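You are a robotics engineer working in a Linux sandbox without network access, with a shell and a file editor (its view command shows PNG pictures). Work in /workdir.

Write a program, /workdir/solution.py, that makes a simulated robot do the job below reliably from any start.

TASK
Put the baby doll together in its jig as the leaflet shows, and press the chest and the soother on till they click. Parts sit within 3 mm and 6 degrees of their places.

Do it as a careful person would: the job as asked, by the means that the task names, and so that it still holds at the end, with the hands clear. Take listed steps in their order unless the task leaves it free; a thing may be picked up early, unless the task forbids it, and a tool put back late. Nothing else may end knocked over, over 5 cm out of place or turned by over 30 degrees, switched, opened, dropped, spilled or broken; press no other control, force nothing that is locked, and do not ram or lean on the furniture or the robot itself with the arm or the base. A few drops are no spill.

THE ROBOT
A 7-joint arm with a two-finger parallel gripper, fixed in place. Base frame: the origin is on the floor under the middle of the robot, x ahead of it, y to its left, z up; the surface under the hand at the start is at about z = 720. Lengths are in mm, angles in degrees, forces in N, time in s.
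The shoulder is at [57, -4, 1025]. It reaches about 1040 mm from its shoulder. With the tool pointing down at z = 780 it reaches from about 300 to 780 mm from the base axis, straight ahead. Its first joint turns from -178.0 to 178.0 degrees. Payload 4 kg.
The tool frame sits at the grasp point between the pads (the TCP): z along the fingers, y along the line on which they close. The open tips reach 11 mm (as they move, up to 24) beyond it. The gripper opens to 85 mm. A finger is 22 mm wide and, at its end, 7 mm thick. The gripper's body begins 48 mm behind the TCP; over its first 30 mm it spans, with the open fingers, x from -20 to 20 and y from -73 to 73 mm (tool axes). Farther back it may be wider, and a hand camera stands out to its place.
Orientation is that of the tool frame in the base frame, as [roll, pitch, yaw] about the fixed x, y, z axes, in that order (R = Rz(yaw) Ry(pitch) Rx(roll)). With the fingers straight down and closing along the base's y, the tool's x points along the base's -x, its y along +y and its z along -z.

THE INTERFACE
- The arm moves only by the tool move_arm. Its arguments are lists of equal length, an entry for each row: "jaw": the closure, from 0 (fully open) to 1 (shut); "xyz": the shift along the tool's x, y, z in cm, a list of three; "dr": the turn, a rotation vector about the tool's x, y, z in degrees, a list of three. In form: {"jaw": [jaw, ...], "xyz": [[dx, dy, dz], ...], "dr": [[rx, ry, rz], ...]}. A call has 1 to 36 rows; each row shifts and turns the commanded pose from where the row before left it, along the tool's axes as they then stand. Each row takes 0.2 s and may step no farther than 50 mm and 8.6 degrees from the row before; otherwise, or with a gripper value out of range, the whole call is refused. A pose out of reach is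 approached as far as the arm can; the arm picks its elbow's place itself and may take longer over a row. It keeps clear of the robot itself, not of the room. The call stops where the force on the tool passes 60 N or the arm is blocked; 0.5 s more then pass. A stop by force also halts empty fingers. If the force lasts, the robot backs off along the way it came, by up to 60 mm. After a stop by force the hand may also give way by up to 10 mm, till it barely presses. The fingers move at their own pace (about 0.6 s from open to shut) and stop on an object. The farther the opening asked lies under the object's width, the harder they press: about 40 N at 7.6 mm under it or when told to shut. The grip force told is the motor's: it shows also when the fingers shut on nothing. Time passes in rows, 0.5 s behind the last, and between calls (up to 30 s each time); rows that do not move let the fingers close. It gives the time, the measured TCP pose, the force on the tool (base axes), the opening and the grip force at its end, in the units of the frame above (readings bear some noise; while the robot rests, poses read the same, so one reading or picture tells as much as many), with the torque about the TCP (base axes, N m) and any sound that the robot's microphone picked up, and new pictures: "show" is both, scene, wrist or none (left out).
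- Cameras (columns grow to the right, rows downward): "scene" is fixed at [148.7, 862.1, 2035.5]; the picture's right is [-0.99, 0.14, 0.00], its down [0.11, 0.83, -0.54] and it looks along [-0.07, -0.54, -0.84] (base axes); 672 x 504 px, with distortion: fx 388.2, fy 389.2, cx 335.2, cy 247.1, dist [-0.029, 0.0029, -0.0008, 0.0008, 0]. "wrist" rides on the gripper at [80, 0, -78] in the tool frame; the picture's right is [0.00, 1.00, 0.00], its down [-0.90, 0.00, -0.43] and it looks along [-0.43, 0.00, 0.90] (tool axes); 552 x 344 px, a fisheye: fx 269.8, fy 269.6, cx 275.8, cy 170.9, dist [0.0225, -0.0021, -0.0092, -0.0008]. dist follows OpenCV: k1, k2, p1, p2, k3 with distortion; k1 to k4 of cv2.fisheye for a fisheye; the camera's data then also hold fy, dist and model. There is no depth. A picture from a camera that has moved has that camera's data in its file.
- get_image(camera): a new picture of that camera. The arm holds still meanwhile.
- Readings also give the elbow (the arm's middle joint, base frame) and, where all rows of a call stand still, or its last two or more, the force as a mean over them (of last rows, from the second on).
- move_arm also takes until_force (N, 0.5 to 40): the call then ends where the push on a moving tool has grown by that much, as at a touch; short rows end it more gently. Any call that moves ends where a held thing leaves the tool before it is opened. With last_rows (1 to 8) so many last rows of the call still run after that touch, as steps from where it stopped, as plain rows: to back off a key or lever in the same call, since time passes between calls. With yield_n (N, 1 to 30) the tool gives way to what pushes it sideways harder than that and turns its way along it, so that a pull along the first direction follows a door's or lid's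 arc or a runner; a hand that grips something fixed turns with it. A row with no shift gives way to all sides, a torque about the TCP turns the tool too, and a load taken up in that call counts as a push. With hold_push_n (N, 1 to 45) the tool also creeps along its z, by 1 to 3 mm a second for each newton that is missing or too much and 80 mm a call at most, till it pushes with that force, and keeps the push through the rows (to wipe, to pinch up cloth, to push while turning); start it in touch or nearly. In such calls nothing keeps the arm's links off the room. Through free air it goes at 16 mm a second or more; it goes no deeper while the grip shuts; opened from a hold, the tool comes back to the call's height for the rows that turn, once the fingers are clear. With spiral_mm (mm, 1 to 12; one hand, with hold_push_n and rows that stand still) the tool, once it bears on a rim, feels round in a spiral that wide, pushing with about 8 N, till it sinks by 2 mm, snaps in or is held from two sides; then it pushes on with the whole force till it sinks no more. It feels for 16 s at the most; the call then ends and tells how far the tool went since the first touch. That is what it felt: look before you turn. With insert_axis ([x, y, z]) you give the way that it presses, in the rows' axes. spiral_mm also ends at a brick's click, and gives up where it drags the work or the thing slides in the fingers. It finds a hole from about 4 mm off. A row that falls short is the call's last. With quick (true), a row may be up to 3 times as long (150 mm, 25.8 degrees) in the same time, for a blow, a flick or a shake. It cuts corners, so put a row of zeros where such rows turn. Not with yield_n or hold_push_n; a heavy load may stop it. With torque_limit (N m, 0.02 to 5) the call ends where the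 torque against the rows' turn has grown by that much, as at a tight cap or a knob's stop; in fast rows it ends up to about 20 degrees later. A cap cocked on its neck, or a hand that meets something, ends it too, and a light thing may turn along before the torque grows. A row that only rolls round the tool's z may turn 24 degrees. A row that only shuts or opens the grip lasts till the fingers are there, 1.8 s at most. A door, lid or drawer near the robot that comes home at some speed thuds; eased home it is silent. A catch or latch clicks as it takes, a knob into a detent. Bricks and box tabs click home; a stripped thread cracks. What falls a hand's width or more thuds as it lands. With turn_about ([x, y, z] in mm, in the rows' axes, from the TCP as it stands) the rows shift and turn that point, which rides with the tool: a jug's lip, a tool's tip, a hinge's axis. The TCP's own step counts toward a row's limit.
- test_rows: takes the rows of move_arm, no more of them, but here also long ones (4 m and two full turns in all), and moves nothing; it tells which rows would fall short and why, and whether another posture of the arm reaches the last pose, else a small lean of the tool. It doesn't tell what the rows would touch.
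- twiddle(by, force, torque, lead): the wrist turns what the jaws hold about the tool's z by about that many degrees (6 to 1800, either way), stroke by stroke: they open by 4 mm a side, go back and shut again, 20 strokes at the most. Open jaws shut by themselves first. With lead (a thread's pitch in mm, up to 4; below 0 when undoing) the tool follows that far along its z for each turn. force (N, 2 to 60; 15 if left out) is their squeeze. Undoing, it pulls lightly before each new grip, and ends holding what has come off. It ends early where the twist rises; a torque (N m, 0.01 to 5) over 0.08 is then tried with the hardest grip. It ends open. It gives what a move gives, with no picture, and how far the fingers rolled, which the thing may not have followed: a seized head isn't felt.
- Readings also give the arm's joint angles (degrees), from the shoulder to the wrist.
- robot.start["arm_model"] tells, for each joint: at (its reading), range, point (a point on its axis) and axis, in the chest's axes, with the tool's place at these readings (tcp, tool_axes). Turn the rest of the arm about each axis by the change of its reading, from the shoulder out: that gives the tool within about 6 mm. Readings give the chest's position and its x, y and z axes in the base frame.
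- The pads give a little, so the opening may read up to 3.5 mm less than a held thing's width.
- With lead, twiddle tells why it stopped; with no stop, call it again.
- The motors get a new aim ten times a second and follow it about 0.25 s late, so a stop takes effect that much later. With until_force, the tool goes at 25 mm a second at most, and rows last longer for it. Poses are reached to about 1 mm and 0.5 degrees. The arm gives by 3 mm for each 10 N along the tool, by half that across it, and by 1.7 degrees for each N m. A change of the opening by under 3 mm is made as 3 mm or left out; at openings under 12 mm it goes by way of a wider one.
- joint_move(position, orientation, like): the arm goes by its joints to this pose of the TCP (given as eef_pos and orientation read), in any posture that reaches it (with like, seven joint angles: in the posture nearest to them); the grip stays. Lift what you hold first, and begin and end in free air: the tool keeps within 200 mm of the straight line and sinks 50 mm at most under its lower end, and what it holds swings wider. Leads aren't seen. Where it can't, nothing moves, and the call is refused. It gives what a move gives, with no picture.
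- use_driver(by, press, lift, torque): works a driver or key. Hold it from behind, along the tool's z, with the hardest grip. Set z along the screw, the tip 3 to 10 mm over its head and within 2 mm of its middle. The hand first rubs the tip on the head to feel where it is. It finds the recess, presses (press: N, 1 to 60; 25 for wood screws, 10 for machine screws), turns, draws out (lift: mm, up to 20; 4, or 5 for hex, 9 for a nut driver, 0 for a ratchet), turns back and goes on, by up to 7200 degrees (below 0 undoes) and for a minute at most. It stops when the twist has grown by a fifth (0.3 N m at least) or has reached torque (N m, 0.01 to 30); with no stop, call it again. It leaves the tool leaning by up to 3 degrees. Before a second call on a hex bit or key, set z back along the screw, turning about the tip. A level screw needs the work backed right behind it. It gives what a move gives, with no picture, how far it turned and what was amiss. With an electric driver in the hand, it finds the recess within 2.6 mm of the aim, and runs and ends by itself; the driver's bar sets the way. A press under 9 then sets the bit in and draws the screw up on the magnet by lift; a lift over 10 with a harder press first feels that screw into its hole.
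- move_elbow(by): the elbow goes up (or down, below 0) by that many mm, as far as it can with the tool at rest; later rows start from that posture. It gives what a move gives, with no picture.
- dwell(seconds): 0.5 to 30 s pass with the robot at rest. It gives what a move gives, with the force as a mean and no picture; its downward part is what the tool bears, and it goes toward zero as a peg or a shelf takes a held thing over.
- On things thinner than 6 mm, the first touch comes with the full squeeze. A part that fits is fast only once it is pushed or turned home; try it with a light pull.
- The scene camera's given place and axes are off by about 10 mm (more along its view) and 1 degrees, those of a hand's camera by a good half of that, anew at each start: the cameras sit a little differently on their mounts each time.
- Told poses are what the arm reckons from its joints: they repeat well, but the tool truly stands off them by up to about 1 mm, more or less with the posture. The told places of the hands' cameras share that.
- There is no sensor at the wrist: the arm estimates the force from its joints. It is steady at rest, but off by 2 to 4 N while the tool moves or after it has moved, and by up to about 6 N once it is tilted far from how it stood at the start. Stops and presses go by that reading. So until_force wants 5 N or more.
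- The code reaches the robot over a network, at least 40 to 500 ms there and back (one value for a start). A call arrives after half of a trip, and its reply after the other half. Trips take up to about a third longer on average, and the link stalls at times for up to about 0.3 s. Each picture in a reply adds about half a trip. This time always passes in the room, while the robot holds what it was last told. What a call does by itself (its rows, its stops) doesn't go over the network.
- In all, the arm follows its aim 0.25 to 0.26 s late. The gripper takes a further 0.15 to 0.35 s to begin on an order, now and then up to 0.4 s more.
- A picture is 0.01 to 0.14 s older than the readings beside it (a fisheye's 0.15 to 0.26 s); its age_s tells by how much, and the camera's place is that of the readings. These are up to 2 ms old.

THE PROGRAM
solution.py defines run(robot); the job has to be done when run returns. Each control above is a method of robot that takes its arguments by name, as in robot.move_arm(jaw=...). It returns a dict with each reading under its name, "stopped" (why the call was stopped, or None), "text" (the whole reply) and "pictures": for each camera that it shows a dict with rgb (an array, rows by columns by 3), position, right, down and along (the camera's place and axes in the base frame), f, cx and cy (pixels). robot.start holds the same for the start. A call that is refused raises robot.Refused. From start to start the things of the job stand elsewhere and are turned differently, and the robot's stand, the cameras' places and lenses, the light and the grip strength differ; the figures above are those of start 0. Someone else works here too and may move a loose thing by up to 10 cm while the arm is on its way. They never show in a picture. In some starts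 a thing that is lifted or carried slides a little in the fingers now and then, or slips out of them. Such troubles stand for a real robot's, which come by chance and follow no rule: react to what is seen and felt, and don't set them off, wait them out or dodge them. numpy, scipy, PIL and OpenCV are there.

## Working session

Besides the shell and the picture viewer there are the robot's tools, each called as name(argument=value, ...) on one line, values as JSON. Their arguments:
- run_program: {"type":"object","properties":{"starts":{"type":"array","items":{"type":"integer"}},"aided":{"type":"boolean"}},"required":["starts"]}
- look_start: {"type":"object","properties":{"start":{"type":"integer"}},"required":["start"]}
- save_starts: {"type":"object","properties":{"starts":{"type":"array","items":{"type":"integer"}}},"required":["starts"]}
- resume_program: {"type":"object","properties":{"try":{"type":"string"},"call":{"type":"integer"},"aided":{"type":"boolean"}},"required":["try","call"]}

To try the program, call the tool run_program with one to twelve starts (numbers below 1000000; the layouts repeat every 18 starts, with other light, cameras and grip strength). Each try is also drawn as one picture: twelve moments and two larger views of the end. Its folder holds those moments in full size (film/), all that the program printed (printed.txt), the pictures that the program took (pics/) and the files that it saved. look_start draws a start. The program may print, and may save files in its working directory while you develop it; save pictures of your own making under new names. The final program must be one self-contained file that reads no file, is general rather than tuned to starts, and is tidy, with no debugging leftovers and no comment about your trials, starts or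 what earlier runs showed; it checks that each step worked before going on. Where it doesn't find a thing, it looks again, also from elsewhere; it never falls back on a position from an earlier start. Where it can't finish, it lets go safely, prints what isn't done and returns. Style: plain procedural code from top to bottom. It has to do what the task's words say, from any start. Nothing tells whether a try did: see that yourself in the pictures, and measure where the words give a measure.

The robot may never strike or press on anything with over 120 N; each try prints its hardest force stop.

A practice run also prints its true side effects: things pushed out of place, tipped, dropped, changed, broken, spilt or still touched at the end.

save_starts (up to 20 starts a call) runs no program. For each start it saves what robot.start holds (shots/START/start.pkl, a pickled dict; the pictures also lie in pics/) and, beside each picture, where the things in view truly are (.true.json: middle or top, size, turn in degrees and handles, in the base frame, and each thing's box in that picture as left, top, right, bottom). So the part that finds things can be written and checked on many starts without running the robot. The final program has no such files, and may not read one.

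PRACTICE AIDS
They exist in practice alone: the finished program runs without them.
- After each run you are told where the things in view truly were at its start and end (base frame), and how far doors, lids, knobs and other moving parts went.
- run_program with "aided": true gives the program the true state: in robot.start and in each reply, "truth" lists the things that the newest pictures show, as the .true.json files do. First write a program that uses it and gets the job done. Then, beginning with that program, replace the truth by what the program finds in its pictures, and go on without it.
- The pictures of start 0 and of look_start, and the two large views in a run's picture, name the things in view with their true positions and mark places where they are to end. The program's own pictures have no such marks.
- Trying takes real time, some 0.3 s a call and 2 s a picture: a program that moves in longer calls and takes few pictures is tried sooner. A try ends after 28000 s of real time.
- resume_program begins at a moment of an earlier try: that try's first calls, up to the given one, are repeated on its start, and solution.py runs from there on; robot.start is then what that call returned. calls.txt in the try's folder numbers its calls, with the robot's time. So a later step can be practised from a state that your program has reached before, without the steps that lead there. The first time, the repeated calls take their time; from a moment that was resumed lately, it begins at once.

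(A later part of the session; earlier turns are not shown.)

```bash
cd /workdir && cat src/4_space.py src/5_looking.py src/6_finding.py
```

```text
# -------------------------------------------------------------- free space

UNSEEN_CELL, UNSEEN_COUNT, UNSEEN_TOP = 10.0, 120, 300.0


def plane(centre, count, cell):
    """A level, square grid of points with count cells on each side of the centre."""
    steps = np.arange(-count, count + 1) * cell
    return np.stack([*np.meshgrid(steps, steps), np.zeros((len(steps),) * 2)], -1) + centre


def from_above(thing, points):
    """The height of a body's upper side over these points, and its colour's index in PALETTE there."""
    eye = middle(thing) + (0, 0, 1e4)
    rays = unit(points.reshape(-1, 3) - eye)
    own_eye, own_rays = apply(inverse(thing.pose), eye), rays @ thing.pose[:3, :3]
    depth = np.array([depths(part, own_eye, own_rays) for part in thing.shape])
    colours = np.array([PALETTE.index(part.colour) for part in thing.shape])[depth.argmin(0)]
    heights = np.maximum(eye[2] + depth.min(0) * rays[:, 2], -1e3)
    return heights.reshape(points.shape[:-1]), (colours * (heights > -1e3)).reshape(points.shape[:-1])


def relief(thing, cell):
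    """A body from straight above: a grid of surface points and their colours."""
    grid = plane(middle(thing), int((RADIUS[thing.kind] + 12) / cell), cell)
    grid[..., 2], colours = from_above(thing, grid)
    return grid, colours


def ground_at(points, things):
    return np.maximum(np.max([from_above(thing, points)[0] for thing in things], axis=0), table_height())


@lru_cache(maxsize=60)
def crest(kind, pose):
    """Points on a body's upper side: dense along its edges, sparse between them."""
    grid, colours = relief(body(kind, np.reshape(pose, (4, 4))), 1.0)
    height = grid[..., 2].astype(np.float32)
    keep = height - cv2.erode(height, np.ones((3, 3))) > 2
    keep[::4, ::4] = True
    return grid[keep & (colours > 0)]


def obstacles(things):
    return np.vstack([crest(thing.kind, tuple(thing.pose.flat)) for thing in things])


def everything(but=None):
    return [world.jig] + [part for part in world.parts if part is not but]


def corners(shape, pose):
    return apply(pose, np.vstack([part.points for part in shape]))


def clearance(shape, pose, cloud, least=12.0):
    """The gap between a shape and a cloud of obstacle points; negative where they overlap."""
    local = apply(inverse(pose), cloud[abs(cloud - pose[:3, 3])[:, :2].max(1) < 170])
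    for part in shape:
        low, high = part.points.min(0) - least, part.points.max(0) + least
        near = local[((local > low) & (local < high)).all(1)]
        if len(near):
            least = min(least, (near @ part.planes[:, :3].T + part.planes[:, 3]).max(1).min())
    return least


def map_free_space():
    """Lower the map of unseen space wherever the new pictures show the table through it."""
    grid = plane((0, 0, table_height()), UNSEEN_COUNT, UNSEEN_CELL)
    for picture in world.pictures:
        if not picture.mapped:
            picture.mapped = True
            clear = (shares(picture)["table"] > 0.5) | (stencil(picture, everything(), 4) > 0)
            clear = cv2.erode(np.uint8(clear & ~hidden_by_hand(picture)), np.ones((3, 3)))
            for height in (0, 15, 35, 60, 90, 130, 180, 240):
                cells = world.unseen > height
                uv = project(picture, grid[cells] + (0, 0, height))
                cells[cells] = in_view(uv) & (sample(clear, uv, cv2.INTER_NEAREST) > 0)
                world.unseen[cells] = height


def unseen_height(points):
    """How high things that are not known may stand at these places."""
    cells = np.clip(np.round(points[..., :2] / UNSEEN_CELL).astype(int) + UNSEEN_COUNT, 0, 2 * UNSEEN_COUNT)
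    return world.unseen[cells[..., 1], cells[..., 0]]


def blind_share(pose, width):
    """The share of the hand's corners that come near space which has not been seen free."""
    points = np.vstack([apply(pose, part.points[::len(part.points) // 8]) for part in hand_shape(width)])
    around = points + 12 * np.vstack([np.eye(3)[:2], -np.eye(3)[:2]])[:, None]
    return np.mean(unseen_height(around) > points[:, 2] - table_height())


# ----------------------------------------------------------------- looking

def view_poses(eye, target, heading):
    """Tool poses with the camera at the eye that show the target well, each with a cost."""
    joints, now = joints_now(), heading_and_tilt(world.aim)[0]
    for side, lean in product(range(-180, 180, 15), (0, 12, 25, 38, -12)):
        pose = tool_pose((0, 0, 0), side, lean)
        pose[:3, 3] = eye - apply(pose, world.mount[:3, 3])
        u, v = pixels(apply(inverse(pose @ world.mount), target)) - (world.lens["cx"], world.lens["cy"] - 25)
        if abs(u) < 130 and abs(v) < 75 and within_reach(pose):
            roll = wrap(side - azimuth(pose[:3, 3]))
            turn = abs(roll - joints[6]) / 3 if heading is None else abs(wrap(side - heading)) * 2
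            yield (np.hypot(u / 2, v) + abs(lean) + turn + 2 * max(abs(roll) - 150, 0)
                   + abs(wrap(side - now)) / 10), pose


def look(target, offset, heading=None, blind=300):
    """Take a picture of the target from about this offset; None if the arm cannot get there."""
    map_free_space()
    cloud, hand = obstacles(everything()), hand_shape(85)
    for inward in range(0, 300, 40):
        eye = target + offset - inward * outward(target)
        options = [(cost + blind * blind_share(pose, 85), pose) for cost, pose in view_poses(eye, target, heading)
                   if corners(hand, pose)[:, 2].min() > table_height() + 35]
        options = [o for o in sorted(options, key=lambda o: o[0]) if clearance(hand, o[1], cloud) >= 12]
        for _, pose in options[:12]:
            joints = next(ways_of_standing(pose), None)
            if joints is not None:
                if travel(pose, joints, 85):
                    return take_picture()
                break
    return None


def edge_lines(image, faint):
    """For each pixel the direction of the edge there, as the cosine and sine of twice its angle."""
    image = cv2.GaussianBlur(np.float32(image), (0, 0), 0.7)
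    dx, dy = (np.atleast_3d(cv2.Sobel(image, -1, k, 1 - k, scale=0.125)) for k in (1, 0))
    lines = np.dstack([(dx * dx - dy * dy).sum(-1), 2 * (dx * dy).sum(-1)])
    return lines / (np.linalg.norm(lines, axis=-1, keepdims=True) + faint)


def overhead_map(pictures, layers, grid):
    """Merge layers of the pictures and their edges on a level grid, trusting near, steep views the most."""
    total, weights = 0, 1e-4
    for picture, layer in zip(pictures, layers):
        offsets = camera_of(picture)[:3, 3] - grid
        uv = project(picture, grid)
        weight = (offsets[..., 2] / np.linalg.norm(offsets, axis=-1)) ** 8 * (200 / offsets[..., 2]) ** 2
        weight *= in_view(uv) & (sample(np.uint8(hidden_by_hand(picture)), uv, cv2.INTER_NEAREST) == 0)
        flat = np.dstack([sample(layer, uv), edge_lines(sample(picture.image, uv), 30)])
        total, weights = total + flat * weight[..., None], weights + weight[..., None]
    return cv2.split(np.float32(total / weights))


def rotated(image, yaw):
    size = len(image)
    return cv2.warpAffine(np.float32(image), cv2.getRotationMatrix2D((size // 2,) * 2, -yaw, 1), (size, size))


def correlate(layer, mask):
    return cv2.filter2D(layer, -1, mask, borderType=cv2.BORDER_CONSTANT)


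def match(maps, masks, yaw, edges=None):
    """For each place, how well masks of a body's colours, and the first one's edge, agree with the maps."""
    terms = [correlate(layer, rotated(mask, yaw) / mask.sum()) for layer, mask in zip(maps, masks)]
    if edges is not None:
        lines = edge_lines(rotated(masks[0], yaw), 0.1)
        lines /= np.linalg.norm(lines, axis=-1).sum()
        terms += [correlate(edges[0], lines[..., 0]) + correlate(edges[1], lines[..., 1])] * 2
    return np.prod(np.maximum(terms, 0.02), axis=0) ** (1 / len(terms))


def surround(inside, cell):
    distance = cv2.distanceTransform(np.uint8(~inside), cv2.DIST_L2, 3) * cell
    return (distance > 3.5) & (distance < 11)


def find_jig(pictures):
    """Place the jig where the pictures agree best with it; gives that agreement."""
    grid = plane((0, 0, table_height() + 10), 250, 4.0)
    colours = relief(body("jig", frame()), 4.0)[1]
    names = ("wood", "pad", "table")
    maps = overhead_map(pictures, [np.dstack([shares(p)[n] for n in names]) for p in pictures], grid)
    masks = [colours == PALETTE.index("wood"), colours == PALETTE.index("pad"), surround(colours > 0, 4.0)]
    yaws = range(0, 360, 5)
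    scores = np.array([match(maps, masks, yaw) for yaw in yaws])
    turn, row, column = np.unravel_index(scores.argmax(), scores.shape)
    world.jig.pose = frame((*grid[row, column, :2], table_height()), (0, 0, yaws[turn])) @ frame(MIDDLE["jig"] * (-1, -1, 0))
    return scores.max()


def locate_jig():
    """Find the jig, and from views all round it the true seat of the camera."""
    for bearing in (0, -30, 30, -60, 60):
        target = apply(frame(turn=(0, 0, bearing)), (640, 0, table_height()))
        look(target, (0, 0, 400) - 60 * outward(target), blind=0)
        if find_jig(world.pictures) < 0.5:
            continue
        fit(world.jig, world.pictures[-1:], (20, 20, 0.1, 0.01, 0.01, 5), spans=(12, 8, 4))
        centre, views = middle(world.jig), []
        for side, away, height in ((0, 20, 290), (70, 110, 230), (140, 30, 200), (-70, 30, 200), (-140, 120, 230)):
            heading = azimuth(centre) + side
            views.append(look(centre, apply(frame(turn=(0, 0, heading)), (away, 0, height)), heading, blind=0))
        if calibrate([view for view in views if view], (16, 12, 8, 5, 3, 2, 2)) > 0.45:
            for picture in world.pictures:
                picture.mapped, picture.hand = False, None
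            world.unseen[:] = UNSEEN_TOP
            return True
    return False


def survey(spots, height=290):
    """Look down on spots, given as (out, to the side) from the jig as the robot sees it."""
    centre = middle(world.jig)
    for out, side in spots:
        target = centre + out * outward(centre) + side * np.cross(Z_AXIS, outward(centre))
        look(target, (0, 0, height), blind=0)


SPOTS = ((-150, -270), (60, -290), (-170, 0), (-150, 280), (60, 200), (60, 390))


# ----------------------------------------------------------- finding parts

# Turns that lay a part on the other sides on which it can come to rest.
ROLLS = [(angle, 0, 0) for angle in range(30, 360, 30)]
OTHER_SIDES = {"back": [(180, 0, 0)], "chest": [(180, 0, 0)], "head": ROLLS,
               "right leg": ROLLS, "left leg": ROLLS, "right arm": [(180, 0, 0)], "left arm": [(180, 0, 0)],
               "weight": [(0, 90, 0)], "drum": [(0, 90, 0)], "soother": [(0, 45, 0), (0, 98, 0), (0, 180, 0)]}
SOUGHT = ("green", "skin", "red", "pink", "steel", "lips")
SEEN_AS = np.array([{"ring": "green", "mirror": "steel", "cream": "steel"}.get(name, name) for name in PALETTE])


def evidence(picture):
    """For each pixel, how well it suits each colour sought, if nothing known explains it, and the ground."""
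    share, drawn = shares(picture), stencil(picture, everything(), 1)
    pads, light = np.float32(drawn == PALETTE.index("pad")) * share["pad"], picture.image[..., 1] + 1
    bare_pad = (pads > 0) & (abs(cv2.blur(light * pads, (41, 41)) / (cv2.blur(pads, (41, 41)) + 1e-3) / light - 1) < 0.13)
    layers = [share[c] * np.where((SEEN_AS == c)[drawn], 0.25, np.where(bare_pad, 0.05, 1)) for c in SOUGHT]
    return np.float32(np.dstack(layers + [np.maximum(share["table"] + share["wood"], drawn > 0)]))


@lru_cache(maxsize=None)
def template(kind, side, cell):
    """A part on one of its sides from above: its pose, its top's height and masks for its colours."""
    pose = frame(turn=side) @ frame(-MIDDLE[kind])
    pose = raised(pose, -apply(pose, POINTS[kind])[:, 2].min())
    grid, colours = relief(body(kind, pose), cell)
    names = SEEN_AS[colours]
    masks = {k: names == name for k, name in enumerate(SOUGHT) if np.sum(names == name) > 4}
    masks[len(SOUGHT)] = surround(colours > 0, cell)
    return pose, np.median(grid[colours > 0, 2]), masks


def candidates(kind, side, grid, map_at, grounds, count):
    """Poses at which the template of a part on one of its sides agrees best with the maps."""
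    pose, height, masks = template(kind, side, grid[0, 1, 0] - grid[0, 0, 0])
    yaws = [0] if kind in ROUND and side[1] % 180 == 0 else range(0, 360, 15 if kind in ROUND else 10)
    scores = np.array([[match([maps[k] for k in masks], list(masks.values()), yaw,
                              maps[-2:] if kind in ROUND else None) for yaw in yaws]
                       for maps in (map_at(6 * round((ground + height) / 6)) for ground in grounds)])
    for _ in range(count):
        level, turn, row, column = np.unravel_index(scores.argmax(), scores.shape)
        yield scores.max(), frame(grid[row, column] + (0, 0, grounds[level]), (0, 0, yaws[turn])) @ pose
        near = np.linalg.norm(grid - grid[row, column], axis=-1) < RADIUS[kind]
        alike = abs(wrap(np.subtract(yaws, yaws[turn]))) < 45
        scores[np.ix_(range(len(grounds)), alike, near.any(1), near.any(0))] = 0


def best_views(pictures, point, count):
    """The pictures that show a point from nearest and steepest."""
    def merit(picture):
        offset, uv = camera_of(picture)[:3, 3] - point, project(picture, point)
        free = in_view(uv, 25) and not hidden_by_hand(picture)[int(uv[1]), int(uv[0])]
        return free * offset[2] ** 3 / np.linalg.norm(offset) ** 4
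    return [picture for picture in sorted(pictures, key=merit)[-count:] if merit(picture) > 0]


def colour_credit(part, pictures):
    """How well the pictures have a part's colours where it is thought to be, from 0 to 1."""
    likes = {}
    for picture in pictures:
        drawn = stencil(picture, [part]) * ~hidden_by_hand(picture)
        for index in set(drawn.flat) - {0}:
            colour = SEEN_AS[index]
            like = likeness(hue_of(picture.image[drawn == index]), colour)
            likes.setdefault(colour, []).extend(np.maximum(like, 0.5 * (PALETTE[index] == "mirror")))
    weights = [len(values) ** 0.3 for values in likes.values()]
    return np.average([np.mean(values) for values in likes.values()], weights=weights) if likes else 0.0


def slack_for(part, shift, height, tilt, yaw):
    return shift, shift, height, tilt, tilt, 0.01 if part.kind in ROUND else yaw


def judge(part, pictures):
    """Fit a candidate to the pictures and tell how well they bear it out, from 0 to 1."""
    views = best_views(pictures, middle(part), 4)
    if not views:
        return 0.0
    edges = fit(part, views, slack_for(part, 6, 4, 0.3, 10), everything(), (10, 6, 3), part.pose[:3, :3], 3.0)
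    if part.kind != "weight" or tilt_of(part.pose) > 30:
        edges = fit(part, views, slack_for(part, 4, 4, 8, 8), everything(), (5, 3, 2), part.pose[:3, :3], 3.0)
    return edges * colour_credit(part, views) * min(0.5 + 0.2 * len(views), 1)


def afloat_or_buried(part):
    centre, bottom = middle(part), corners(part.shape, part.pose)[:, 2].min()
    ground = ground_at(plane(centre, 2, RADIUS[part.kind] / 2), everything())
    return ground[2, 2] > centre[2] or not table_height() - 5 < bottom < ground.max() + 18


def search(kinds, pictures, centre, reach, any_side):
    """Seek parts of these kinds round a place. Those that are found join world.parts, and are given."""
    missing, known = list(kinds), len(world.parts)
    for is_round, cell, grounds in ((False, 3.0, (0, 18, 36)), (True, 1.5, (0, 6, 12, 18, 24, 36, 48))):
        wanted = {kind for kind in kinds if (kind in ROUND) == is_round}
        grid = plane((*centre[:2], table_height()), int(reach / cell), cell)
        layers = [evidence(picture) for picture in pictures if wanted]
        map_at = lru_cache(maxsize=None)(lambda height: overhead_map(pictures, layers, grid + (0, 0, height)))
        grounds = [ground for ground in grounds if ground < 13 or any_side and reach < 250]
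        options = []
        for kind in sorted(wanted):
            for side in [(0, 0, 0)] + OTHER_SIDES[kind] * any_side:
                for score, pose in candidates(kind, side, grid, map_at, grounds, 3 + 3 * (kind in ("weight", "back"))):
                    part = body(kind, pose)
                    if score > 0.45 and not afloat_or_buried(part):
                        credit = score ** 0.5 * judge(part, pictures) * (1 - 0.12 * (tilt_of(part.pose) > 25))
                        options.append((credit, part))
        for credit, part in sorted(options, key=lambda option: -option[0]):
            taken = [np.linalg.norm(middle(other) - middle(part)) for other in world.parts]
            if credit > 0.3 and part.kind in missing and min(taken + [99]) > 12 and not afloat_or_buried(part):
                part.credit = credit
                missing.remove(part.kind)
                world.parts.append(part)
        world.dbg = getattr(world, "dbg", []) + options
    return world.parts[known:]
```

```bash
cd /workdir && cat src/7_planning.py src/8_handling.py src/9_run.py; cat dev/build.sh dev/rec.py dev/trace.py
```

```text
# ---------------------------------------------------------------- planning

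def mirrored_grips(grips):
    return [((x, -y, z), -heading, floor, width, cost) for (x, y, z), heading, floor, width, cost in grips]


LEG_GRIPS = [((37, -7.7, 13.5), -25, 5, 22.5, 0), ((41, -9.5, 13.5), -25, 6, 22, 1),
             ((37, -7.7, 13.5), -25, 2, 22.5, 2), ((60, -11.4, 11), 8.4, 3, 18.5, 8),
             *(((80, -10, 27), heading, 18, 14.8, 14) for heading in (45, 90, 135))]
ARM_GRIPS = [((0.3, -21.5, 11.5), 94, 3.5, 18.4, 0), ((0.3, -21.5, 11.5), 94, 2, 18.4, 1),
             ((3, -24.2, 11.5), 0, 2, 48.4, 10)]

# The point between the pads, the direction along them, the tips' lowest height, the width, a cost.
GRIPS = {
    "back": [((2, 0, 18), 0, 8, 57.6, 0), ((2, 0, 18), 0, 3, 57.6, 2), ((0, 0, 18), 90, 8, 75.6, 9)],
    "chest": [((5, 0, 11.5), 0, 3, 57.4, 0), ((0, 0, 11.5), 90, 2, 75.4, 12)],
    "weight": [((0, 0, 25), 0, floor, 16, cost) for floor, cost in ((12, 0), (18, 1), (20.5, 3), (22, 6))],
    "drum": [((0, 0, 25), 0, floor, 25.8, cost) for floor, cost in ((12, 0), (18, 1), (20.5, 3), (22, 6))],
    "soother": [((0, 0, 15), 0, 8, 12, 0)],
    "head": [((-45, 0, 31), 0, 17, 55, 0), ((-49, 0, 31), 0, 17, 53, 2),
             ((-44, 0, 31), 35, 17, 56, 10), ((-44, 0, 31), -35, 17, 56, 10)],
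    "right leg": LEG_GRIPS, "left leg": mirrored_grips(LEG_GRIPS),
    "right arm": ARM_GRIPS, "left arm": mirrored_grips(ARM_GRIPS),
}
LEANS = (0, 15, -15, 28, -28, 40, -40, 50, 60)
HOVER, OPEN_BY, RELEASE_BY = 60, 11, 6


def lying(part):
    return part.kind in ROUND and part.pose[2, 2] < 0.6


def grip_pose(contact, heading, floor, width, lean, slide):
    """The tool's pose with the contact well inside the pads and their lowest corner at the floor."""
    depth, sin, cos = contact[2] - floor, abs(np.sin(np.radians(lean))), np.cos(np.radians(lean))
    inside = min(11, depth / (2 * sin + 1e-9))
    behind = (depth - inside * sin) / cos
    return tool_pose(contact, heading, lean) @ frame((np.sign(lean) * (11 - inside) + slide, 0,
                                                      behind - tip_reach(width)))


def grips(part):
    """Ways to hold a part: the tool's pose in the part's frame, the width and a cost."""
    if lying(part):
        width = GRIPS[part.kind][0][3]
        contact = apply(part.pose, (0, 0, 0.7 * 2 * MIDDLE[part.kind][2])) + (0, 0, 2)
        heading = np.degrees(np.arctan2(part.pose[1, 2], part.pose[0, 2]))
        floor = max(contact[2] - 10, corners(part.shape, part.pose)[:, 2].min() + 1.5)
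        for (side, sign), lean in product(((0, -1), (180, 1)), (15, 25, 35, 45, 55)):
            tool = grip_pose(contact, heading + side, floor, width, sign * lean, 0)
            yield inverse(part.pose) @ tool, width, abs(lean - 40) / 3
        return
    for (contact, heading, floor, width, cost), lean in product(GRIPS[part.kind], LEANS):
        for side in (0,) if part.kind in ROUND else (0, 180):
            for slide in (0, 4.5, -4.5) if part.kind in ROUND and lean == 0 else (0,):
                yield (grip_pose(contact, heading + side, floor, width, lean, slide), width,
                       cost + abs(slide) / 3 + (abs(lean) / 9) ** 1.7)


def backed_off(pose, distance=HOVER):
    return pose @ frame((0, 0, -distance))


def hand_cost(pose, opening, cloud):
    """How tight or doubtful a place is for the hand; infinite where it cannot go."""
    hand = hand_shape(round(opening))
    if not within_reach(pose) or corners(hand, pose)[:, 2].min() < table_height() + 0.8:
        return np.inf
    gap = clearance(hand, pose, cloud, 6.0)
    roll = abs(wrap(heading_and_tilt(pose)[0] - azimuth(pose[:3, 3])))
    if gap < 0.5:
        return np.inf
    return 12 / (gap + 0.3) + 200 * blind_share(pose, round(opening)) + max(roll - 150, 0) / 5


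def spins(pose, free):
    return [pose @ frame(turn=(0, 0, spin)) for spin in (range(0, 360, 15) if free else (0,))]


def lifted(pose, height):
    return drawn_in(raised(pose, height))


def carry_path(part, held, width, start, end, joints):
    """A low, clear path for the hand with a part in it from one pose to another, or None."""
    cloud, hand, best = obstacles(everything(but=part)), hand_shape(round(width)), (0.12, None)
    floor = max(start[2, 3], end[2, 3])
    for laps, height, detour in product(laps_between(joints, start, end), (28, 50, 75, 110), (0, 90)):
        first, last = lifted(start, floor + height - start[2, 3]), lifted(end, floor + height - end[2, 3])
        across = line(first, last, laps, step=25)
        bulge = detour * np.minimum(2 * np.sin(np.linspace(0, np.pi, len(across) + 1)[1:]), 1)
        across = [shifted(pose, -b * outward(pose[:3, 3])) for pose, b in zip(across, bulge)]
        if (abs(np.diff(bulge, prepend=0)).max() > 22
                or any(min(clearance(part.shape, pose @ held, cloud), clearance(hand, pose, cloud)) < 9
                       for pose in across)):
            continue
        blind = max(blind_share(pose, round(width)) for pose in across)
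        path = line(start, first, step=15) + across
        if blind < best[0] - 0.01 and follow(joints, path + line(last, end), room=4) is not None:
            best = blind, path
            if blind < 0.02:
                break
    return best[1]


def plan_transfer(part, goals, limit=np.inf):
    """The best way to take a part to one of the goals, each given with a cost; None if there is none."""
    map_free_space()
    all_round, others = obstacles(everything()), obstacles(everything(but=part))
    is_round, options = part.kind in ROUND, []
    for grip, width, cost in sorted(grips(part), key=lambda g: g[2]):
        if cost + 4 > min([limit] + [option[0] + 8 for option in options]):
            break
        picks = [(hand_cost(pose @ grip, min(width + OPEN_BY, 85), all_round), pose @ grip)
                 for pose in spins(part.pose, is_round and not lying(part))]
        picks = sorted((pick for pick in picks if pick[0] < np.inf), key=lambda pick: pick[0])[:12]
        places = [(extra + hand_cost(pose @ grip, width + RELEASE_BY, others), pose @ grip)
                  for extra, goal in (goals if picks else ()) for pose in spins(goal, is_round)]
        for (pick_cost, pick), (place_cost, place) in product(picks, places):
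            turn = abs(wrap(heading_and_tilt(pick)[0] - heading_and_tilt(place)[0])) if place_cost < np.inf else 0
            if cost + pick_cost + place_cost < limit:
                options.append((cost + pick_cost + place_cost + turn / 90, pick, place, grip, width))
    for cost, pick, place, grip, width in sorted(options, key=lambda option: option[0])[:40]:
        for joints in ways_of_standing(backed_off(pick)):
            at_pick = follow(joints, line(backed_off(pick), pick))
            if at_pick is not None and carry_path(part, inverse(grip), width, pick, place, at_pick):
                return SimpleNamespace(cost=cost, grip=inverse(part.pose) @ pick, width=width, joints=joints,
                                       goal=place @ inverse(grip))
    return None


def free_spots(part, count=5):
    """Poses on clear table near the robot where a part can be set down the right way up, with costs."""
    map_free_space()
    grid = plane((0, 0, table_height()), UNSEEN_COUNT, UNSEEN_CELL)
    taken = world.unseen > 15
    cells = np.round(obstacles(everything(but=part))[:, :2] / UNSEEN_CELL).astype(int) + UNSEEN_COUNT
    taken[tuple(np.clip(cells, 0, 2 * UNSEEN_COUNT).T[::-1])] = True
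    room = cv2.distanceTransform(np.uint8(~taken), cv2.DIST_L2, 5) * UNSEEN_CELL - RADIUS[part.kind]
    radius = np.linalg.norm((grid - world.arm.points[0])[..., :2], axis=-1)
    cost = (np.linalg.norm(grid - middle(part), axis=-1) / 60 + np.maximum(65 - room, 0) / 5
            + np.maximum(abs(radius - 540) - 90, 0) / 8 + 100 * (room < 18))
    for _ in range(count):
        spot = grid[np.unravel_index(cost.argmin(), cost.shape)]
        yaw = np.degrees(np.arctan2(part.pose[1, 0], part.pose[0, 0])) + azimuth(spot) - azimuth(middle(part))
        for turn in (0,) if part.kind in ROUND else (0, 50, -50):
            yield cost.min() + abs(turn) / 50, frame(spot, (0, 0, yaw + turn)) @ frame(MIDDLE[part.kind] * (-1, -1, 0))
        cost[np.linalg.norm(grid - spot, axis=-1) < 70] = np.inf


# ---------------------------------------------------------------- handling

# The leaflet's steps: the part, what takes it, and its place in the frame of that.
STEPS = (("back", "jig", (0, 0, 12.6)),
         ("weight", "back", (15.2, 11.3, 3.5)), ("weight", "back", (15.2, -11.3, 3.5)),
         ("drum", "back", (-12.2, 0, 3.5)),
         ("right leg", "back", (31.1, -14, 3)), ("left leg", "back", (31.1, 14, 3)),
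         ("right arm", "back", (-21.75, -22, 6)), ("left arm", "back", (-21.75, 22, 6)),
         ("head", "back", (-31.1, 0, -6.3)), ("chest", "back", (0, 0, 19.7)),
         ("soother", "head", (-25.5, 0, 51.5)))

# How far above its place a part is sure to have entered, and its play there along x and y.
FITS = {"back": (2.8, (1.2, 1.2)), "weight": (4.3, (0.5, 0.5)), "drum": (4.3, (0.5, 0.5)),
        "right leg": (3.5, (1.5, 0.7)), "left leg": (3.5, (1.5, 0.7)), "head": (3.5, (1.5, 0.7)),
        "right arm": (3.5, (0.7, 1.5)), "left arm": (3.5, (0.7, 1.5)),
        "chest": (6, (0.7, 0.7)), "soother": (6, (0.5, 0.5))}
LEVEL_SLACK = (2, 2, 0.02, 0.01, 0.01, 2)


def holding(width):
    return width - 6 < world.reply["width"] < width + 6


def pick_up(part, plan):
    """Grip a part as planned; gives its pose in the tool's frame, or None with the hand empty."""
    opening = min(plan.width + OPEN_BY, 85)
    if not travel(backed_off(part.pose @ plan.grip), plan.joints, opening):
        return None
    set_opening(opening)
    if not still_there(part, take_picture()):
        return None
    pick = part.pose @ plan.grip
    if move(backed_off(pick, 38), step=12) and move(pick, step=3, until_force=7):
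        set_opening(plan.width - 9)
        if holding(plan.width):
            held = inverse(tool_now()) @ part.pose
            return shifted(held, (0, (apply(inverse(plan.grip), MIDDLE[part.kind])
                                      - apply(held, MIDDLE[part.kind]))[1], 0))
        set_opening(opening)
    move(backed_off(world.aim), step=15)
    return None


def see_in_hand(part, held, picture):
    """The pose of a held part in the tool's frame, as a picture shows it."""
    part.pose = picture.tool @ held
    fit(part, [picture], (1, 1, 0.03, 0.05, 0.05, 0.01 if part.kind in ROUND else 2), everything(),
        axes=picture.tool[:3, :3])
    return inverse(picture.tool) @ part.pose


def lower(place):
    """Go down to a pose and on until the tool touches; gives where it then is, from that pose."""
    if move(raised(place, 10.5), step=2.5, until_force=6):
        move(raised(place, -5), step=1.0, until_force=5)
    return (tool_now() - place)[:3, 3]


def insert(part, held, goal):
    """Lower a part into its place. While it lands on the rim, lift it and try the likeliest spot left."""
    entered, play = FITS[part.kind]
    place = goal @ inverse(held)
    spots = plane((0, 0, 0), 12, 0.2).reshape(-1, 3)[:, :2]
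    odds = np.exp(-(spots ** 2).sum(1) / (2 * 0.55 ** 2))
    fits = np.linalg.norm((spots[:, None] - spots) / play, axis=-1) < 1
    bias = np.zeros(2)
    for _ in range(14):
        spot = spots[(fits @ odds).argmax()]
        aim = shifted(place, goal[:3, :2] @ (spot - bias))
        move(raised(aim, 15), step=5)
        reached = (lower(aim) + (aim - place)[:3, 3]) @ goal[:3, :3]
        if reached[2] < entered:
            return True
        if not holding(part.width):
            break
        odds[np.linalg.norm((spots - reached[:2]) / play, axis=1) < 1] *= 0.2
        bias += 0.4 * (reached[:2] - spot)
        move(raised(world.aim, 3), step=3)
    return False


def let_go(part, held, width):
    part.pose = tool_now() @ held
    set_opening(min(width + RELEASE_BY, 85))
    move(backed_off(world.aim, 16), step=4)
    move(backed_off(world.aim, HOVER - 16), step=20)


def transfer(part, plan, receiver=None):
    """Pick a part up and put it down as planned, on the table or in the body that receives it."""
    held = pick_up(part, plan)
    if held is None:
        return False
    seat = inverse(receiver.pose) @ plan.goal if receiver else None
    goal = plan.goal
    path = carry_path(part, held, plan.width, world.aim, goal @ inverse(held), joints_now())
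    if path is None:
        let_go(part, held, plan.width)
        return False
    if send(path) and move(raised(goal @ inverse(held), 24), step=12):
        picture = take_picture()
        held = see_in_hand(part, held, picture)
        if receiver:
            fit(receiver, [picture], LEVEL_SLACK, everything(), spans=(5, 3, 2, 2))
            goal = receiver.pose @ seat
    if not holding(plan.width):
        set_opening(85)
        return False
    part.width = plan.width
    if receiver:
        insert(part, held, goal)
    else:
        lower(goal @ inverse(held))
    let_go(part, held, plan.width)
    return True


def press(part):
    """Push a part down with the shut finger tips; tells whether it clicked."""
    top = apply(part.pose, (0, 0, 2 * MIDDLE[part.kind][2]))
    cloud = obstacles(everything(but=part))
    poses = [raised(tool_pose(top, heading), tip_reach(0)) for heading in range(0, 360, 15)]
    now = heading_and_tilt(world.aim)[0]
    pose = min(poses, key=lambda p: hand_cost(p, 0, cloud) + abs(wrap(heading_and_tilt(p)[0] - now)) / 90)
    set_opening(0)
    if not travel(raised(pose, 25), next(ways_of_standing(raised(pose, 25))), 0):
        return False
    lower(pose)
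    send([], rest=12, hold_push_n=45)
    move(raised(world.aim, HOVER + 25), step=10)
    return True


def begin(robot):
    start = robot.start
    world.robot, world.reply, world.aim, world.jaw = robot, start, tool_of(start), 0.0
    world.arm, world.lens, world.mount = read_arm(start), start["pictures"]["wrist"], told_mount(start)
    world.gains = white_balance(world.lens["rgb"])
    world.unseen = np.full((2 * UNSEEN_COUNT + 1,) * 2, UNSEEN_TOP)
    world.jig, world.parts, world.pictures = body("jig", frame((0, 0, 720))), [], []
    keep_picture(start)


def run(robot):
    begin(robot)
    if not locate_jig():
        print("Not done: the jig was not found.")
        return
    survey(SPOTS)
    find_parts()
    for kind, taker, place in STEPS:
        part = next(p for p in world.parts if p.kind == kind and not p.placed)
        receiver = next(p for p in everything() if p.kind == taker)
        for attempt in range(4):
            if not examine(part):
                print("not seen", kind)
            plan = plan_transfer(part, [(0, receiver.pose @ frame(place))], 30)
            if plan is None:
                plan = plan_transfer(part, list(free_spots(part)))
                if plan is None:
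                    print("no plan", kind)
                    return
                transfer(part, plan)
                part.level = True
                part.pose = plan.goal
            elif transfer(part, plan, receiver):
                part.placed = True
                part.level = False
                if kind in ("chest", "soother"):
                    examine(part)
                    press(part)
                examine(part)
                break
#!/bin/bash
# usage: build.sh [extra dev files...]
cd /workdir; cat src/*.py > dev/sol.py; cat src/*.py "$@" > solution.py; python3 -m py_compile solution.py && wc -l solution.py


# ---- dev only: recorder
import pickle as _pk, time as _tm, traceback as _tb
_LOG = []
_keep, _run = keep_picture, run


def keep_picture(reply):
    pic = _keep(reply)
    _LOG.append(dict(rgb=reply["pictures"]["wrist"]["rgb"], tool=pic.tool.copy(), width=pic.width, q=reply["joint angles"], t=reply["time_s"],
                     truth=reply.get("truth"), mount=world.mount.copy(), jig=world.jig.pose.copy(),
                     parts=[(p.kind, p.pose.copy()) for p in world.parts], by=[f.name for f in _tb.extract_stack()[-6:-1]]))
    pic.index = len(_LOG) - 1
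    return pic


def run(robot):
    t0 = _tm.process_time()
    try:
        _run(robot)
    finally:
        print("cpu", round(_tm.process_time() - t0), "sim", world.reply["time_s"], "pics", len(_LOG))
        _pk.dump(dict(log=_LOG, start={k: v for k, v in robot.start.items()}, mount=world.mount, jig=world.jig.pose,
                      parts=[(p.kind, p.pose) for p in world.parts]), open("log.pkl", "wb"))


# ---- dev only: tracing
_NAMES = {"doll back": "back", "doll chest": "chest", "doll head": "head", "left doll arm": "left arm", "right doll arm": "right arm",
          "left doll leg": "left leg", "right doll leg": "right leg", "steel weight": "weight", "voice drum": "drum", "soother": "soother"}
_TR = open("trace.txt", "w")
def _say(*a):
    print(f"[{world.reply['time_s']:.0f} p{len(_LOG)-1}]", *a, file=_TR, flush=True)
def _r(v, n=1): return np.round(np.asarray(v, float), n).tolist()
def _ps(pose): return f"{_r(pose[:3,3])} r{_r(turn_of(pose))}"
def _truth(part):
    for d in _LOG[::-1][:1]:
        c = [t for t in d["truth"] or [] if _NAMES.get(t["name"]) == part.kind]
        if c:
            t = min(c, key=lambda t: np.linalg.norm(middle(part) - t["centre"]))
            yaw = np.degrees(np.arctan2(part.pose[1, 0], part.pose[0, 0]))
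            return f"ERR {_r(middle(part) - t['centre'])} yaw {'' if part.kind in ROUND else round(wrap(yaw - t['yaw']),1)} truetilt {t['tilt']}"
    return ""
def _wrap(name, after):
    f = globals().get(name)
    if f is None: return
    def g(*a, **k):
        b = [x.pose.copy() for x in a[:1] if hasattr(x, "pose")]
        t = _tm.process_time(); r = f(*a, **k)
        after(r, b[0] if b else None, _tm.process_time() - t, *a, **k)
        return r
    globals()[name] = g
def _afit(r, b, t, thing, pictures, *a, **k):
    caller = _tb.extract_stack()[-3].name
    if caller in ("refit", "see_in_hand", "transfer", "check"):
        _say(" fit", caller, thing.kind, len(pictures), f"sc {r:.2f} mv", _r(middle(thing) - apply(b, MIDDLE[thing.kind])), _r(turn_of(thing.pose @ inverse(b))), _truth(thing))
_wrap("fit", _afit)
def _asend(r, b, t, path, *a, **k):
    rp = world.reply; txt = rp["text"]
    snd = [l for l in txt.splitlines() if "heard" in l]
    if (rp["stopped"] and "changed by as much" not in rp["stopped"]) or snd or "hold_push_n" in k:
        _say("  send", {x: y for x, y in k.items() if x != "insert_axis"}, "STOP", rp["stopped"], snd, "at", rp["eef_pos"], "F", rp["wrist_force"], "w", rp["width"], txt[-400:].replace("\n", " | ") if "hold_push_n" in k else "")
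_wrap("send", _asend)
_wrap("plan_transfer", lambda r, b, t, part, goals, *a: _say("PLAN", part.kind, len(goals), f"{t:.1f}s", None if r is None else
      f"cost {r.cost:.1f} pick {_r((part.pose @ r.grip)[:3,3],0)} h{heading_and_tilt(part.pose @ r.grip)[0]:.0f} lean {angle_between((part.pose @ r.grip)[:3,2], -Z_AXIS):.0f} grip {_r(r.grip[:3,3])} goal {_r(r.goal[:3,3],0)} j {_r(r.joints,0)}"))
_wrap("pick_up", lambda r, b, t, part, plan: _say("PICK", part.kind, r is not None, "w", world.reply["width"], "f", world.reply["grasp_force"], "off", _r((inverse(part.pose @ plan.grip) @ tool_now())[:3, 3])))
_wrap("lower", lambda r, b, t, *a: _say("  lower", _r(r, 2), "F", world.reply["wrist_force"], "w", world.reply["width"]))
_wrap("insert", lambda r, b, t, part, held, goal, *a: _say("INSERT", part.kind, r, _r((inverse(goal) @ tool_now() @ held)[:3, 3], 2)))
_wrap("change_posture", lambda r, b, t, *a: _say("  posture", _r(joints_now(), 0)))
_wrap("press", lambda r, b, t, *a: _say("PRESS", r))
_wrap("calibrate", lambda r, b, t, *a: _say("CAL", round(r, 2), _ps(world.jig.pose), _r(world.mount[:3, 3])))
_wrap("examine", lambda r, b, t, part, *a: _say("EXAM", part.kind, r, "in jig", _ps(inverse(world.jig.pose) @ part.pose), f"{t:.1f}s"))
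```

```bash
cd /workdir && cat dev/d5.py dev/e5.py dev/m1.py dev/lg.py dev/ov.py dev/r1.py dev/tr.sh; ls runs; ls dev
```

```text
from m1 import *
import time
KINDS=[s[0] for s in STEPS]
def terr(b,T):
    c=[t for t in T if NAMES[t['name']]==b.kind]
    if not c: return 999,0,0
    t=min(c,key=lambda t:np.linalg.norm(middle(b)-t['centre']))
    return np.linalg.norm(middle(b)-t['centre']),0 if b.kind in ROUND else abs(wrap(np.degrees(np.arctan2(b.pose[1,0],b.pose[0,0]))-t['yaw'])),abs(tilt_of(b.pose)-t['tilt'])
def recal(L):
    world.mount=told_mount(L['start']); world.jig.pose[2,3]=720
    calibrate(world.pictures[2:7],(20,16,12,8,5,3,2,2)); calibrate(world.pictures[1:13],(4,3,2))
if __name__=='__main__':
  for n in RUNS[int(sys.argv[1])::2]:
    L=load(n); recal(L); T=truths(L); t0=time.time(); pics=world.pictures[1:]; world.dbg=[]
    found=search(KINDS,pics,middle(world.jig),480,False)
    miss=list(KINDS); [miss.remove(p.kind) for p in found]
    if miss: found+=search(miss,pics,middle(world.jig),480,True)
    out=[]
    for k in dict.fromkeys(KINDS):
        f=[p for p in found if p.kind==k]; e=np.max([terr(p,T) for p in f]+[(0,0,0)],0)
        bad=[c for c,p in world.dbg if p.kind==k and (terr(p,T)[0]>8 or terr(p,T)[1]>20)]
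        out.append(f"{k[0]+k.split()[-1][0]} {min([p.credit for p in f]+[1 if len(f)==KINDS.count(k) else 0])*100:02.0f}/{max(bad+[0])*100:02.0f}"+(f" !{e.round().astype(int).tolist()}" if e[0]>2.5 or e[1]>4 or e[2]>7 else ""))
    print(n[-2:],' '.join(out),miss,round(time.time()-t0),flush=True)


import pickle
def run(robot):
    L = pickle.load(open('/workdir/runs/010_start3/log.pkl', 'rb'))
    begin(SimpleNamespace(start=L['start']))
    world.robot, world.reply, world.jaw = robot, robot.start, 1.0
    world.aim = tool_now()
    print(list(robot.start.keys()), robot.start['eef_pos'])
    move(raised(world.aim, -40), step=1.5, until_force=5)
    touch, aim0, f0 = tool_now(), world.aim, np.array(world.reply["wrist_force"])
    jac = forward(joints_now())[1]; give = jac @ jac[2]; give /= give[2]
    print('touch', touch[:3, 3], f0, give.round(2))
    for k in range(20):
        drift = (tool_now() - touch)[:3, 3] * (1, 1, 0)
        side = (np.array(world.reply["wrist_force"]) - f0) * (1, 1, 0)
        send([shifted(world.aim, -2 * give[:3] * (0.6, 0.6, 1) - 0.7 * drift + 0.3 * side)], rest=1)
        r = world.reply
        print(k, (world.aim - aim0)[:3, 3].round(1), (tool_now() - touch)[:3, 3].round(1), turn_of(tool_now() @ inverse(touch)).round(1), r["wrist_force"], r["stopped"], [l for l in r["text"].splitlines() if 'heard' in l or 'sound' in l], {k: r[k] for k in r if 'hear' in k or 'sound' in k})
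        if r["wrist_force"][2] > 50 or r["stopped"]: break
    move(aim0, step=3); print((tool_now() - touch)[:3, 3].round(1), world.reply["wrist_force"], [l for l in r["text"].splitlines() if 'heard' in l])
    move(raised(aim0, 10), step=3)
    move(raised(world.aim, -20), step=1, until_force=5); print('again', (tool_now() - touch)[:3, 3].round(1))
    move(raised(aim0, 60), step=10)
    robot.get_image(camera='wrist')
from lg import *
import sys
RUNS=[f'012_start{k}' for k in range(19,28)]+[f'013_start{k}' for k in range(28,37)]
NAMES = {"doll back": "back", "doll chest": "chest", "doll head": "head", "left doll arm": "left arm", "right doll arm": "right arm",
          "left doll leg": "left leg", "right doll leg": "right leg", "steel weight": "weight", "voice drum": "drum", "soother": "soother"}
def truths(L,idx=None):
    found={}
    for d in (L['log'] if idx is None else [L['log'][i] for i in idx]):
        for t in d['truth'] or []:
            if t['name'] in NAMES: found[(t['name'],round(t['centre'][0]/20),round(t['centre'][1]/20))]=t
    return list(found.values())
if __name__=='__main__':
    ims=[]
    for n in [RUNS[int(a)-19] for a in sys.argv[1:]]:
        L=load(n)
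        grid=plane(middle(world.jig)*(1,1,0)+(0,0,table_height()+15),450,1.0)
        m=overhead_map(world.pictures,[p.image for p in world.pictures],grid)
        im=np.clip(m,0,255).astype(np.uint8)[:,:,::-1].copy()
        for t in truths(L):
            u,v=(np.array(t['centre'])-grid[0,0])[:2]
            cv2.circle(im,(int(u),int(v)),int(RADIUS[NAMES[t['name']]])+6,(0,255,255),1)
        ims.append(im[:,100:750])
    mont(ims,3,'/workdir/v.png')
import pickle,numpy as np,cv2,glob
from types import SimpleNamespace as NS
import sol
from sol import *
from view import mont
def load(n,upto=None):
    L=pickle.load(open(f'/workdir/runs/{n}/log.pkl','rb'))
    begin(NS(start=L['start'])); world.pictures=[]
    for d in L['log'][:upto]:
        world.pictures.append(NS(image=d['rgb']*world.gains,tool=d['tool'],width=d['width'],mapped=False,hand=None,d=d))
    world.mount=L['mount']; world.jig.pose=L['jig']
    return L
def bgr(p): return np.clip(p.image,0,255).astype(np.uint8)[:,:,::-1].copy()
if __name__=='__main__':
    import sys
    L=load(sys.argv[1]); a,b=(int(sys.argv[2]),int(sys.argv[3])) if len(sys.argv)>2 else (0,12)
    ims=[]
    for i,p in list(enumerate(world.pictures))[a:b]:
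        im=bgr(p); cv2.putText(im,str(i),(40,30),0,0.8,(0,255,255),2); ims.append(im)
        print(i,p.tool[:3,3].round(),np.round(heading_and_tilt(p.tool)[0]),heading_and_tilt(p.tool)[1].round(),np.round(p.d['q']).astype(int),p.d['t'])
    mont(ims,3,'/workdir/v.png',1.0)
from lg import *
import sys
def overlay(p,things,others,centre=None,half=70,fx=4,span=2.5):
    c=project(p,centre) if centre is not None else np.array([276,172]); u0,v0=int(c[0]-half),int(c[1]-half)
    im=cv2.copyMakeBorder(bgr(p),400,400,400,400,0)[v0+400:v0+400+2*half,u0+400:u0+400+2*half]
    im=cv2.resize(im,None,fx=fx,fy=fx,interpolation=cv2.INTER_CUBIC)
    for t in things:
        pts,n,col=outline(t,p,others,2.0); g=find_edges(p,pts,n,col,span); uv=project(p,pts)
        for (u,v),e in zip(uv,g):
            cv2.circle(im,(int((u-u0+0.5)*fx),int((v-v0+0.5)*fx)),1,(0,255,255) if abs(e)<0.7 else (0,0,255) if np.isfinite(e) else (255,0,255),-1)
    return im
def state(L,i):
    d=L['log'][min(i,len(L['log'])-1)]; world.mount=d['mount']; world.jig.pose=d['jig']; world.parts=[body(k,p) for k,p in d['parts']]
if __name__=='__main__':
    L=load(sys.argv[1]); ims=[]
    half=int(sys.argv[2])
    for a in sys.argv[3:]:
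        i,j=(map(int,a.split(':')) if ':' in a else (int(a),int(a)+1)); state(L,j); p=world.pictures[i]
        near=[t for t in world.parts if np.linalg.norm(middle(t)-p.tool[:3,3])<170]
        t=min(world.parts,key=lambda t:np.linalg.norm(project(p,middle(t))-(276,200)))
        ims.append(overlay(p,near,everything(),middle(t),half,max(1,280//half)))
    mont(ims,3,'/workdir/v.png')
from sol import *
import time
def centre_of_mass(kind):
    vol=[ConvexHull(p.points).volume for p in SHAPES[kind]]
    return np.average([p.points.mean(0) for p in SHAPES[kind]],0,vol)
def toppled(kind,downs):
    P=POINTS[kind]-centre_of_mass(kind); P=P[ConvexHull(P).vertices]
    for step in np.r_[np.full(70,0.03),np.linspace(0.03,0.001,30)]:
        c=P[(downs@P.T).argmax(1)]
        t=c-downs*(c*downs).sum(1,keepdims=True)
        downs=unit(downs-step*t/(np.linalg.norm(t,axis=1,keepdims=True)+0.5))
    return downs,(downs@P.T).max(1)
for kind in SHAPES:
    if kind in('jig','left leg','left arm'): continue
    t=time.time(); d0=ball((0,0,0),1,600); d,h=toppled(kind,d0)
    if kind in ROUND: d=np.c_[np.hypot(d[:,0],d[:,1]),0*h,d[:,2]]
    cl=[]
    for x,hh,s in zip(d,h,d0):
        for c in cl:
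            if angle_between(c[0],x)<12: c[2]+=1; break
        else: cl.append([x,hh,1])
    print(kind,centre_of_mass(kind).round(1),round(time.time()-t,2))
    for c in sorted(cl,key=lambda c:-c[2])[:14]: print('   ',c[0].round(2),'tilt',round(angle_between(c[0],-Z_AXIS)),'h',round(c[1],1),'share',round(c[2]/600,2))
#!/bin/bash
# compact trace
sed -E 's/ \| wrist_force.*position: \[[^]]*\] \| chest axes: \[\[.*\]\]//; s/; the commanded pose.*one//' /workdir/runs/$1/trace.txt | grep -E "${2:-.}" | cut -c1-${3:-200}
002_start1
003_start0
004_start0
005_start0
005_start15
006_start0
007_start0
007_start17
007_start9
008_start0
009_start18
010_start0
010_start3
011_start3
012_start19
012_start20
012_start21
012_start22
012_start23
012_start24
012_start25
012_start26
012_start27
013_start28
013_start29
013_start30
013_start31
013_start32
013_start33
013_start34
013_start35
013_start36
arm.pkl
back.pkl
base.py
build.sh
cf.py
chest.pkl
d1.py
d2.py
d3.py
d4.py
d5.py
d6.py
d7.py
d8.py
d9.py
e1.py
e2.py
e3.py
e4.py
e5.py
e6.py
ff.py
fh.py
fj.py
fp.py
fq.py
geo.py
head.pkl
jig0.pkl
jig1.pkl
kin.py
leg.pkl
lg.py
m1.py
m2.py
m3.py
ov.py
r1.py
rec.py
seed.py
sol.py
t1.py
t2.py
t3.py
t4.py
t5.py
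t6.py
t7.py
t8.py
t9.py
tr.sh
trace.py
view.py
```

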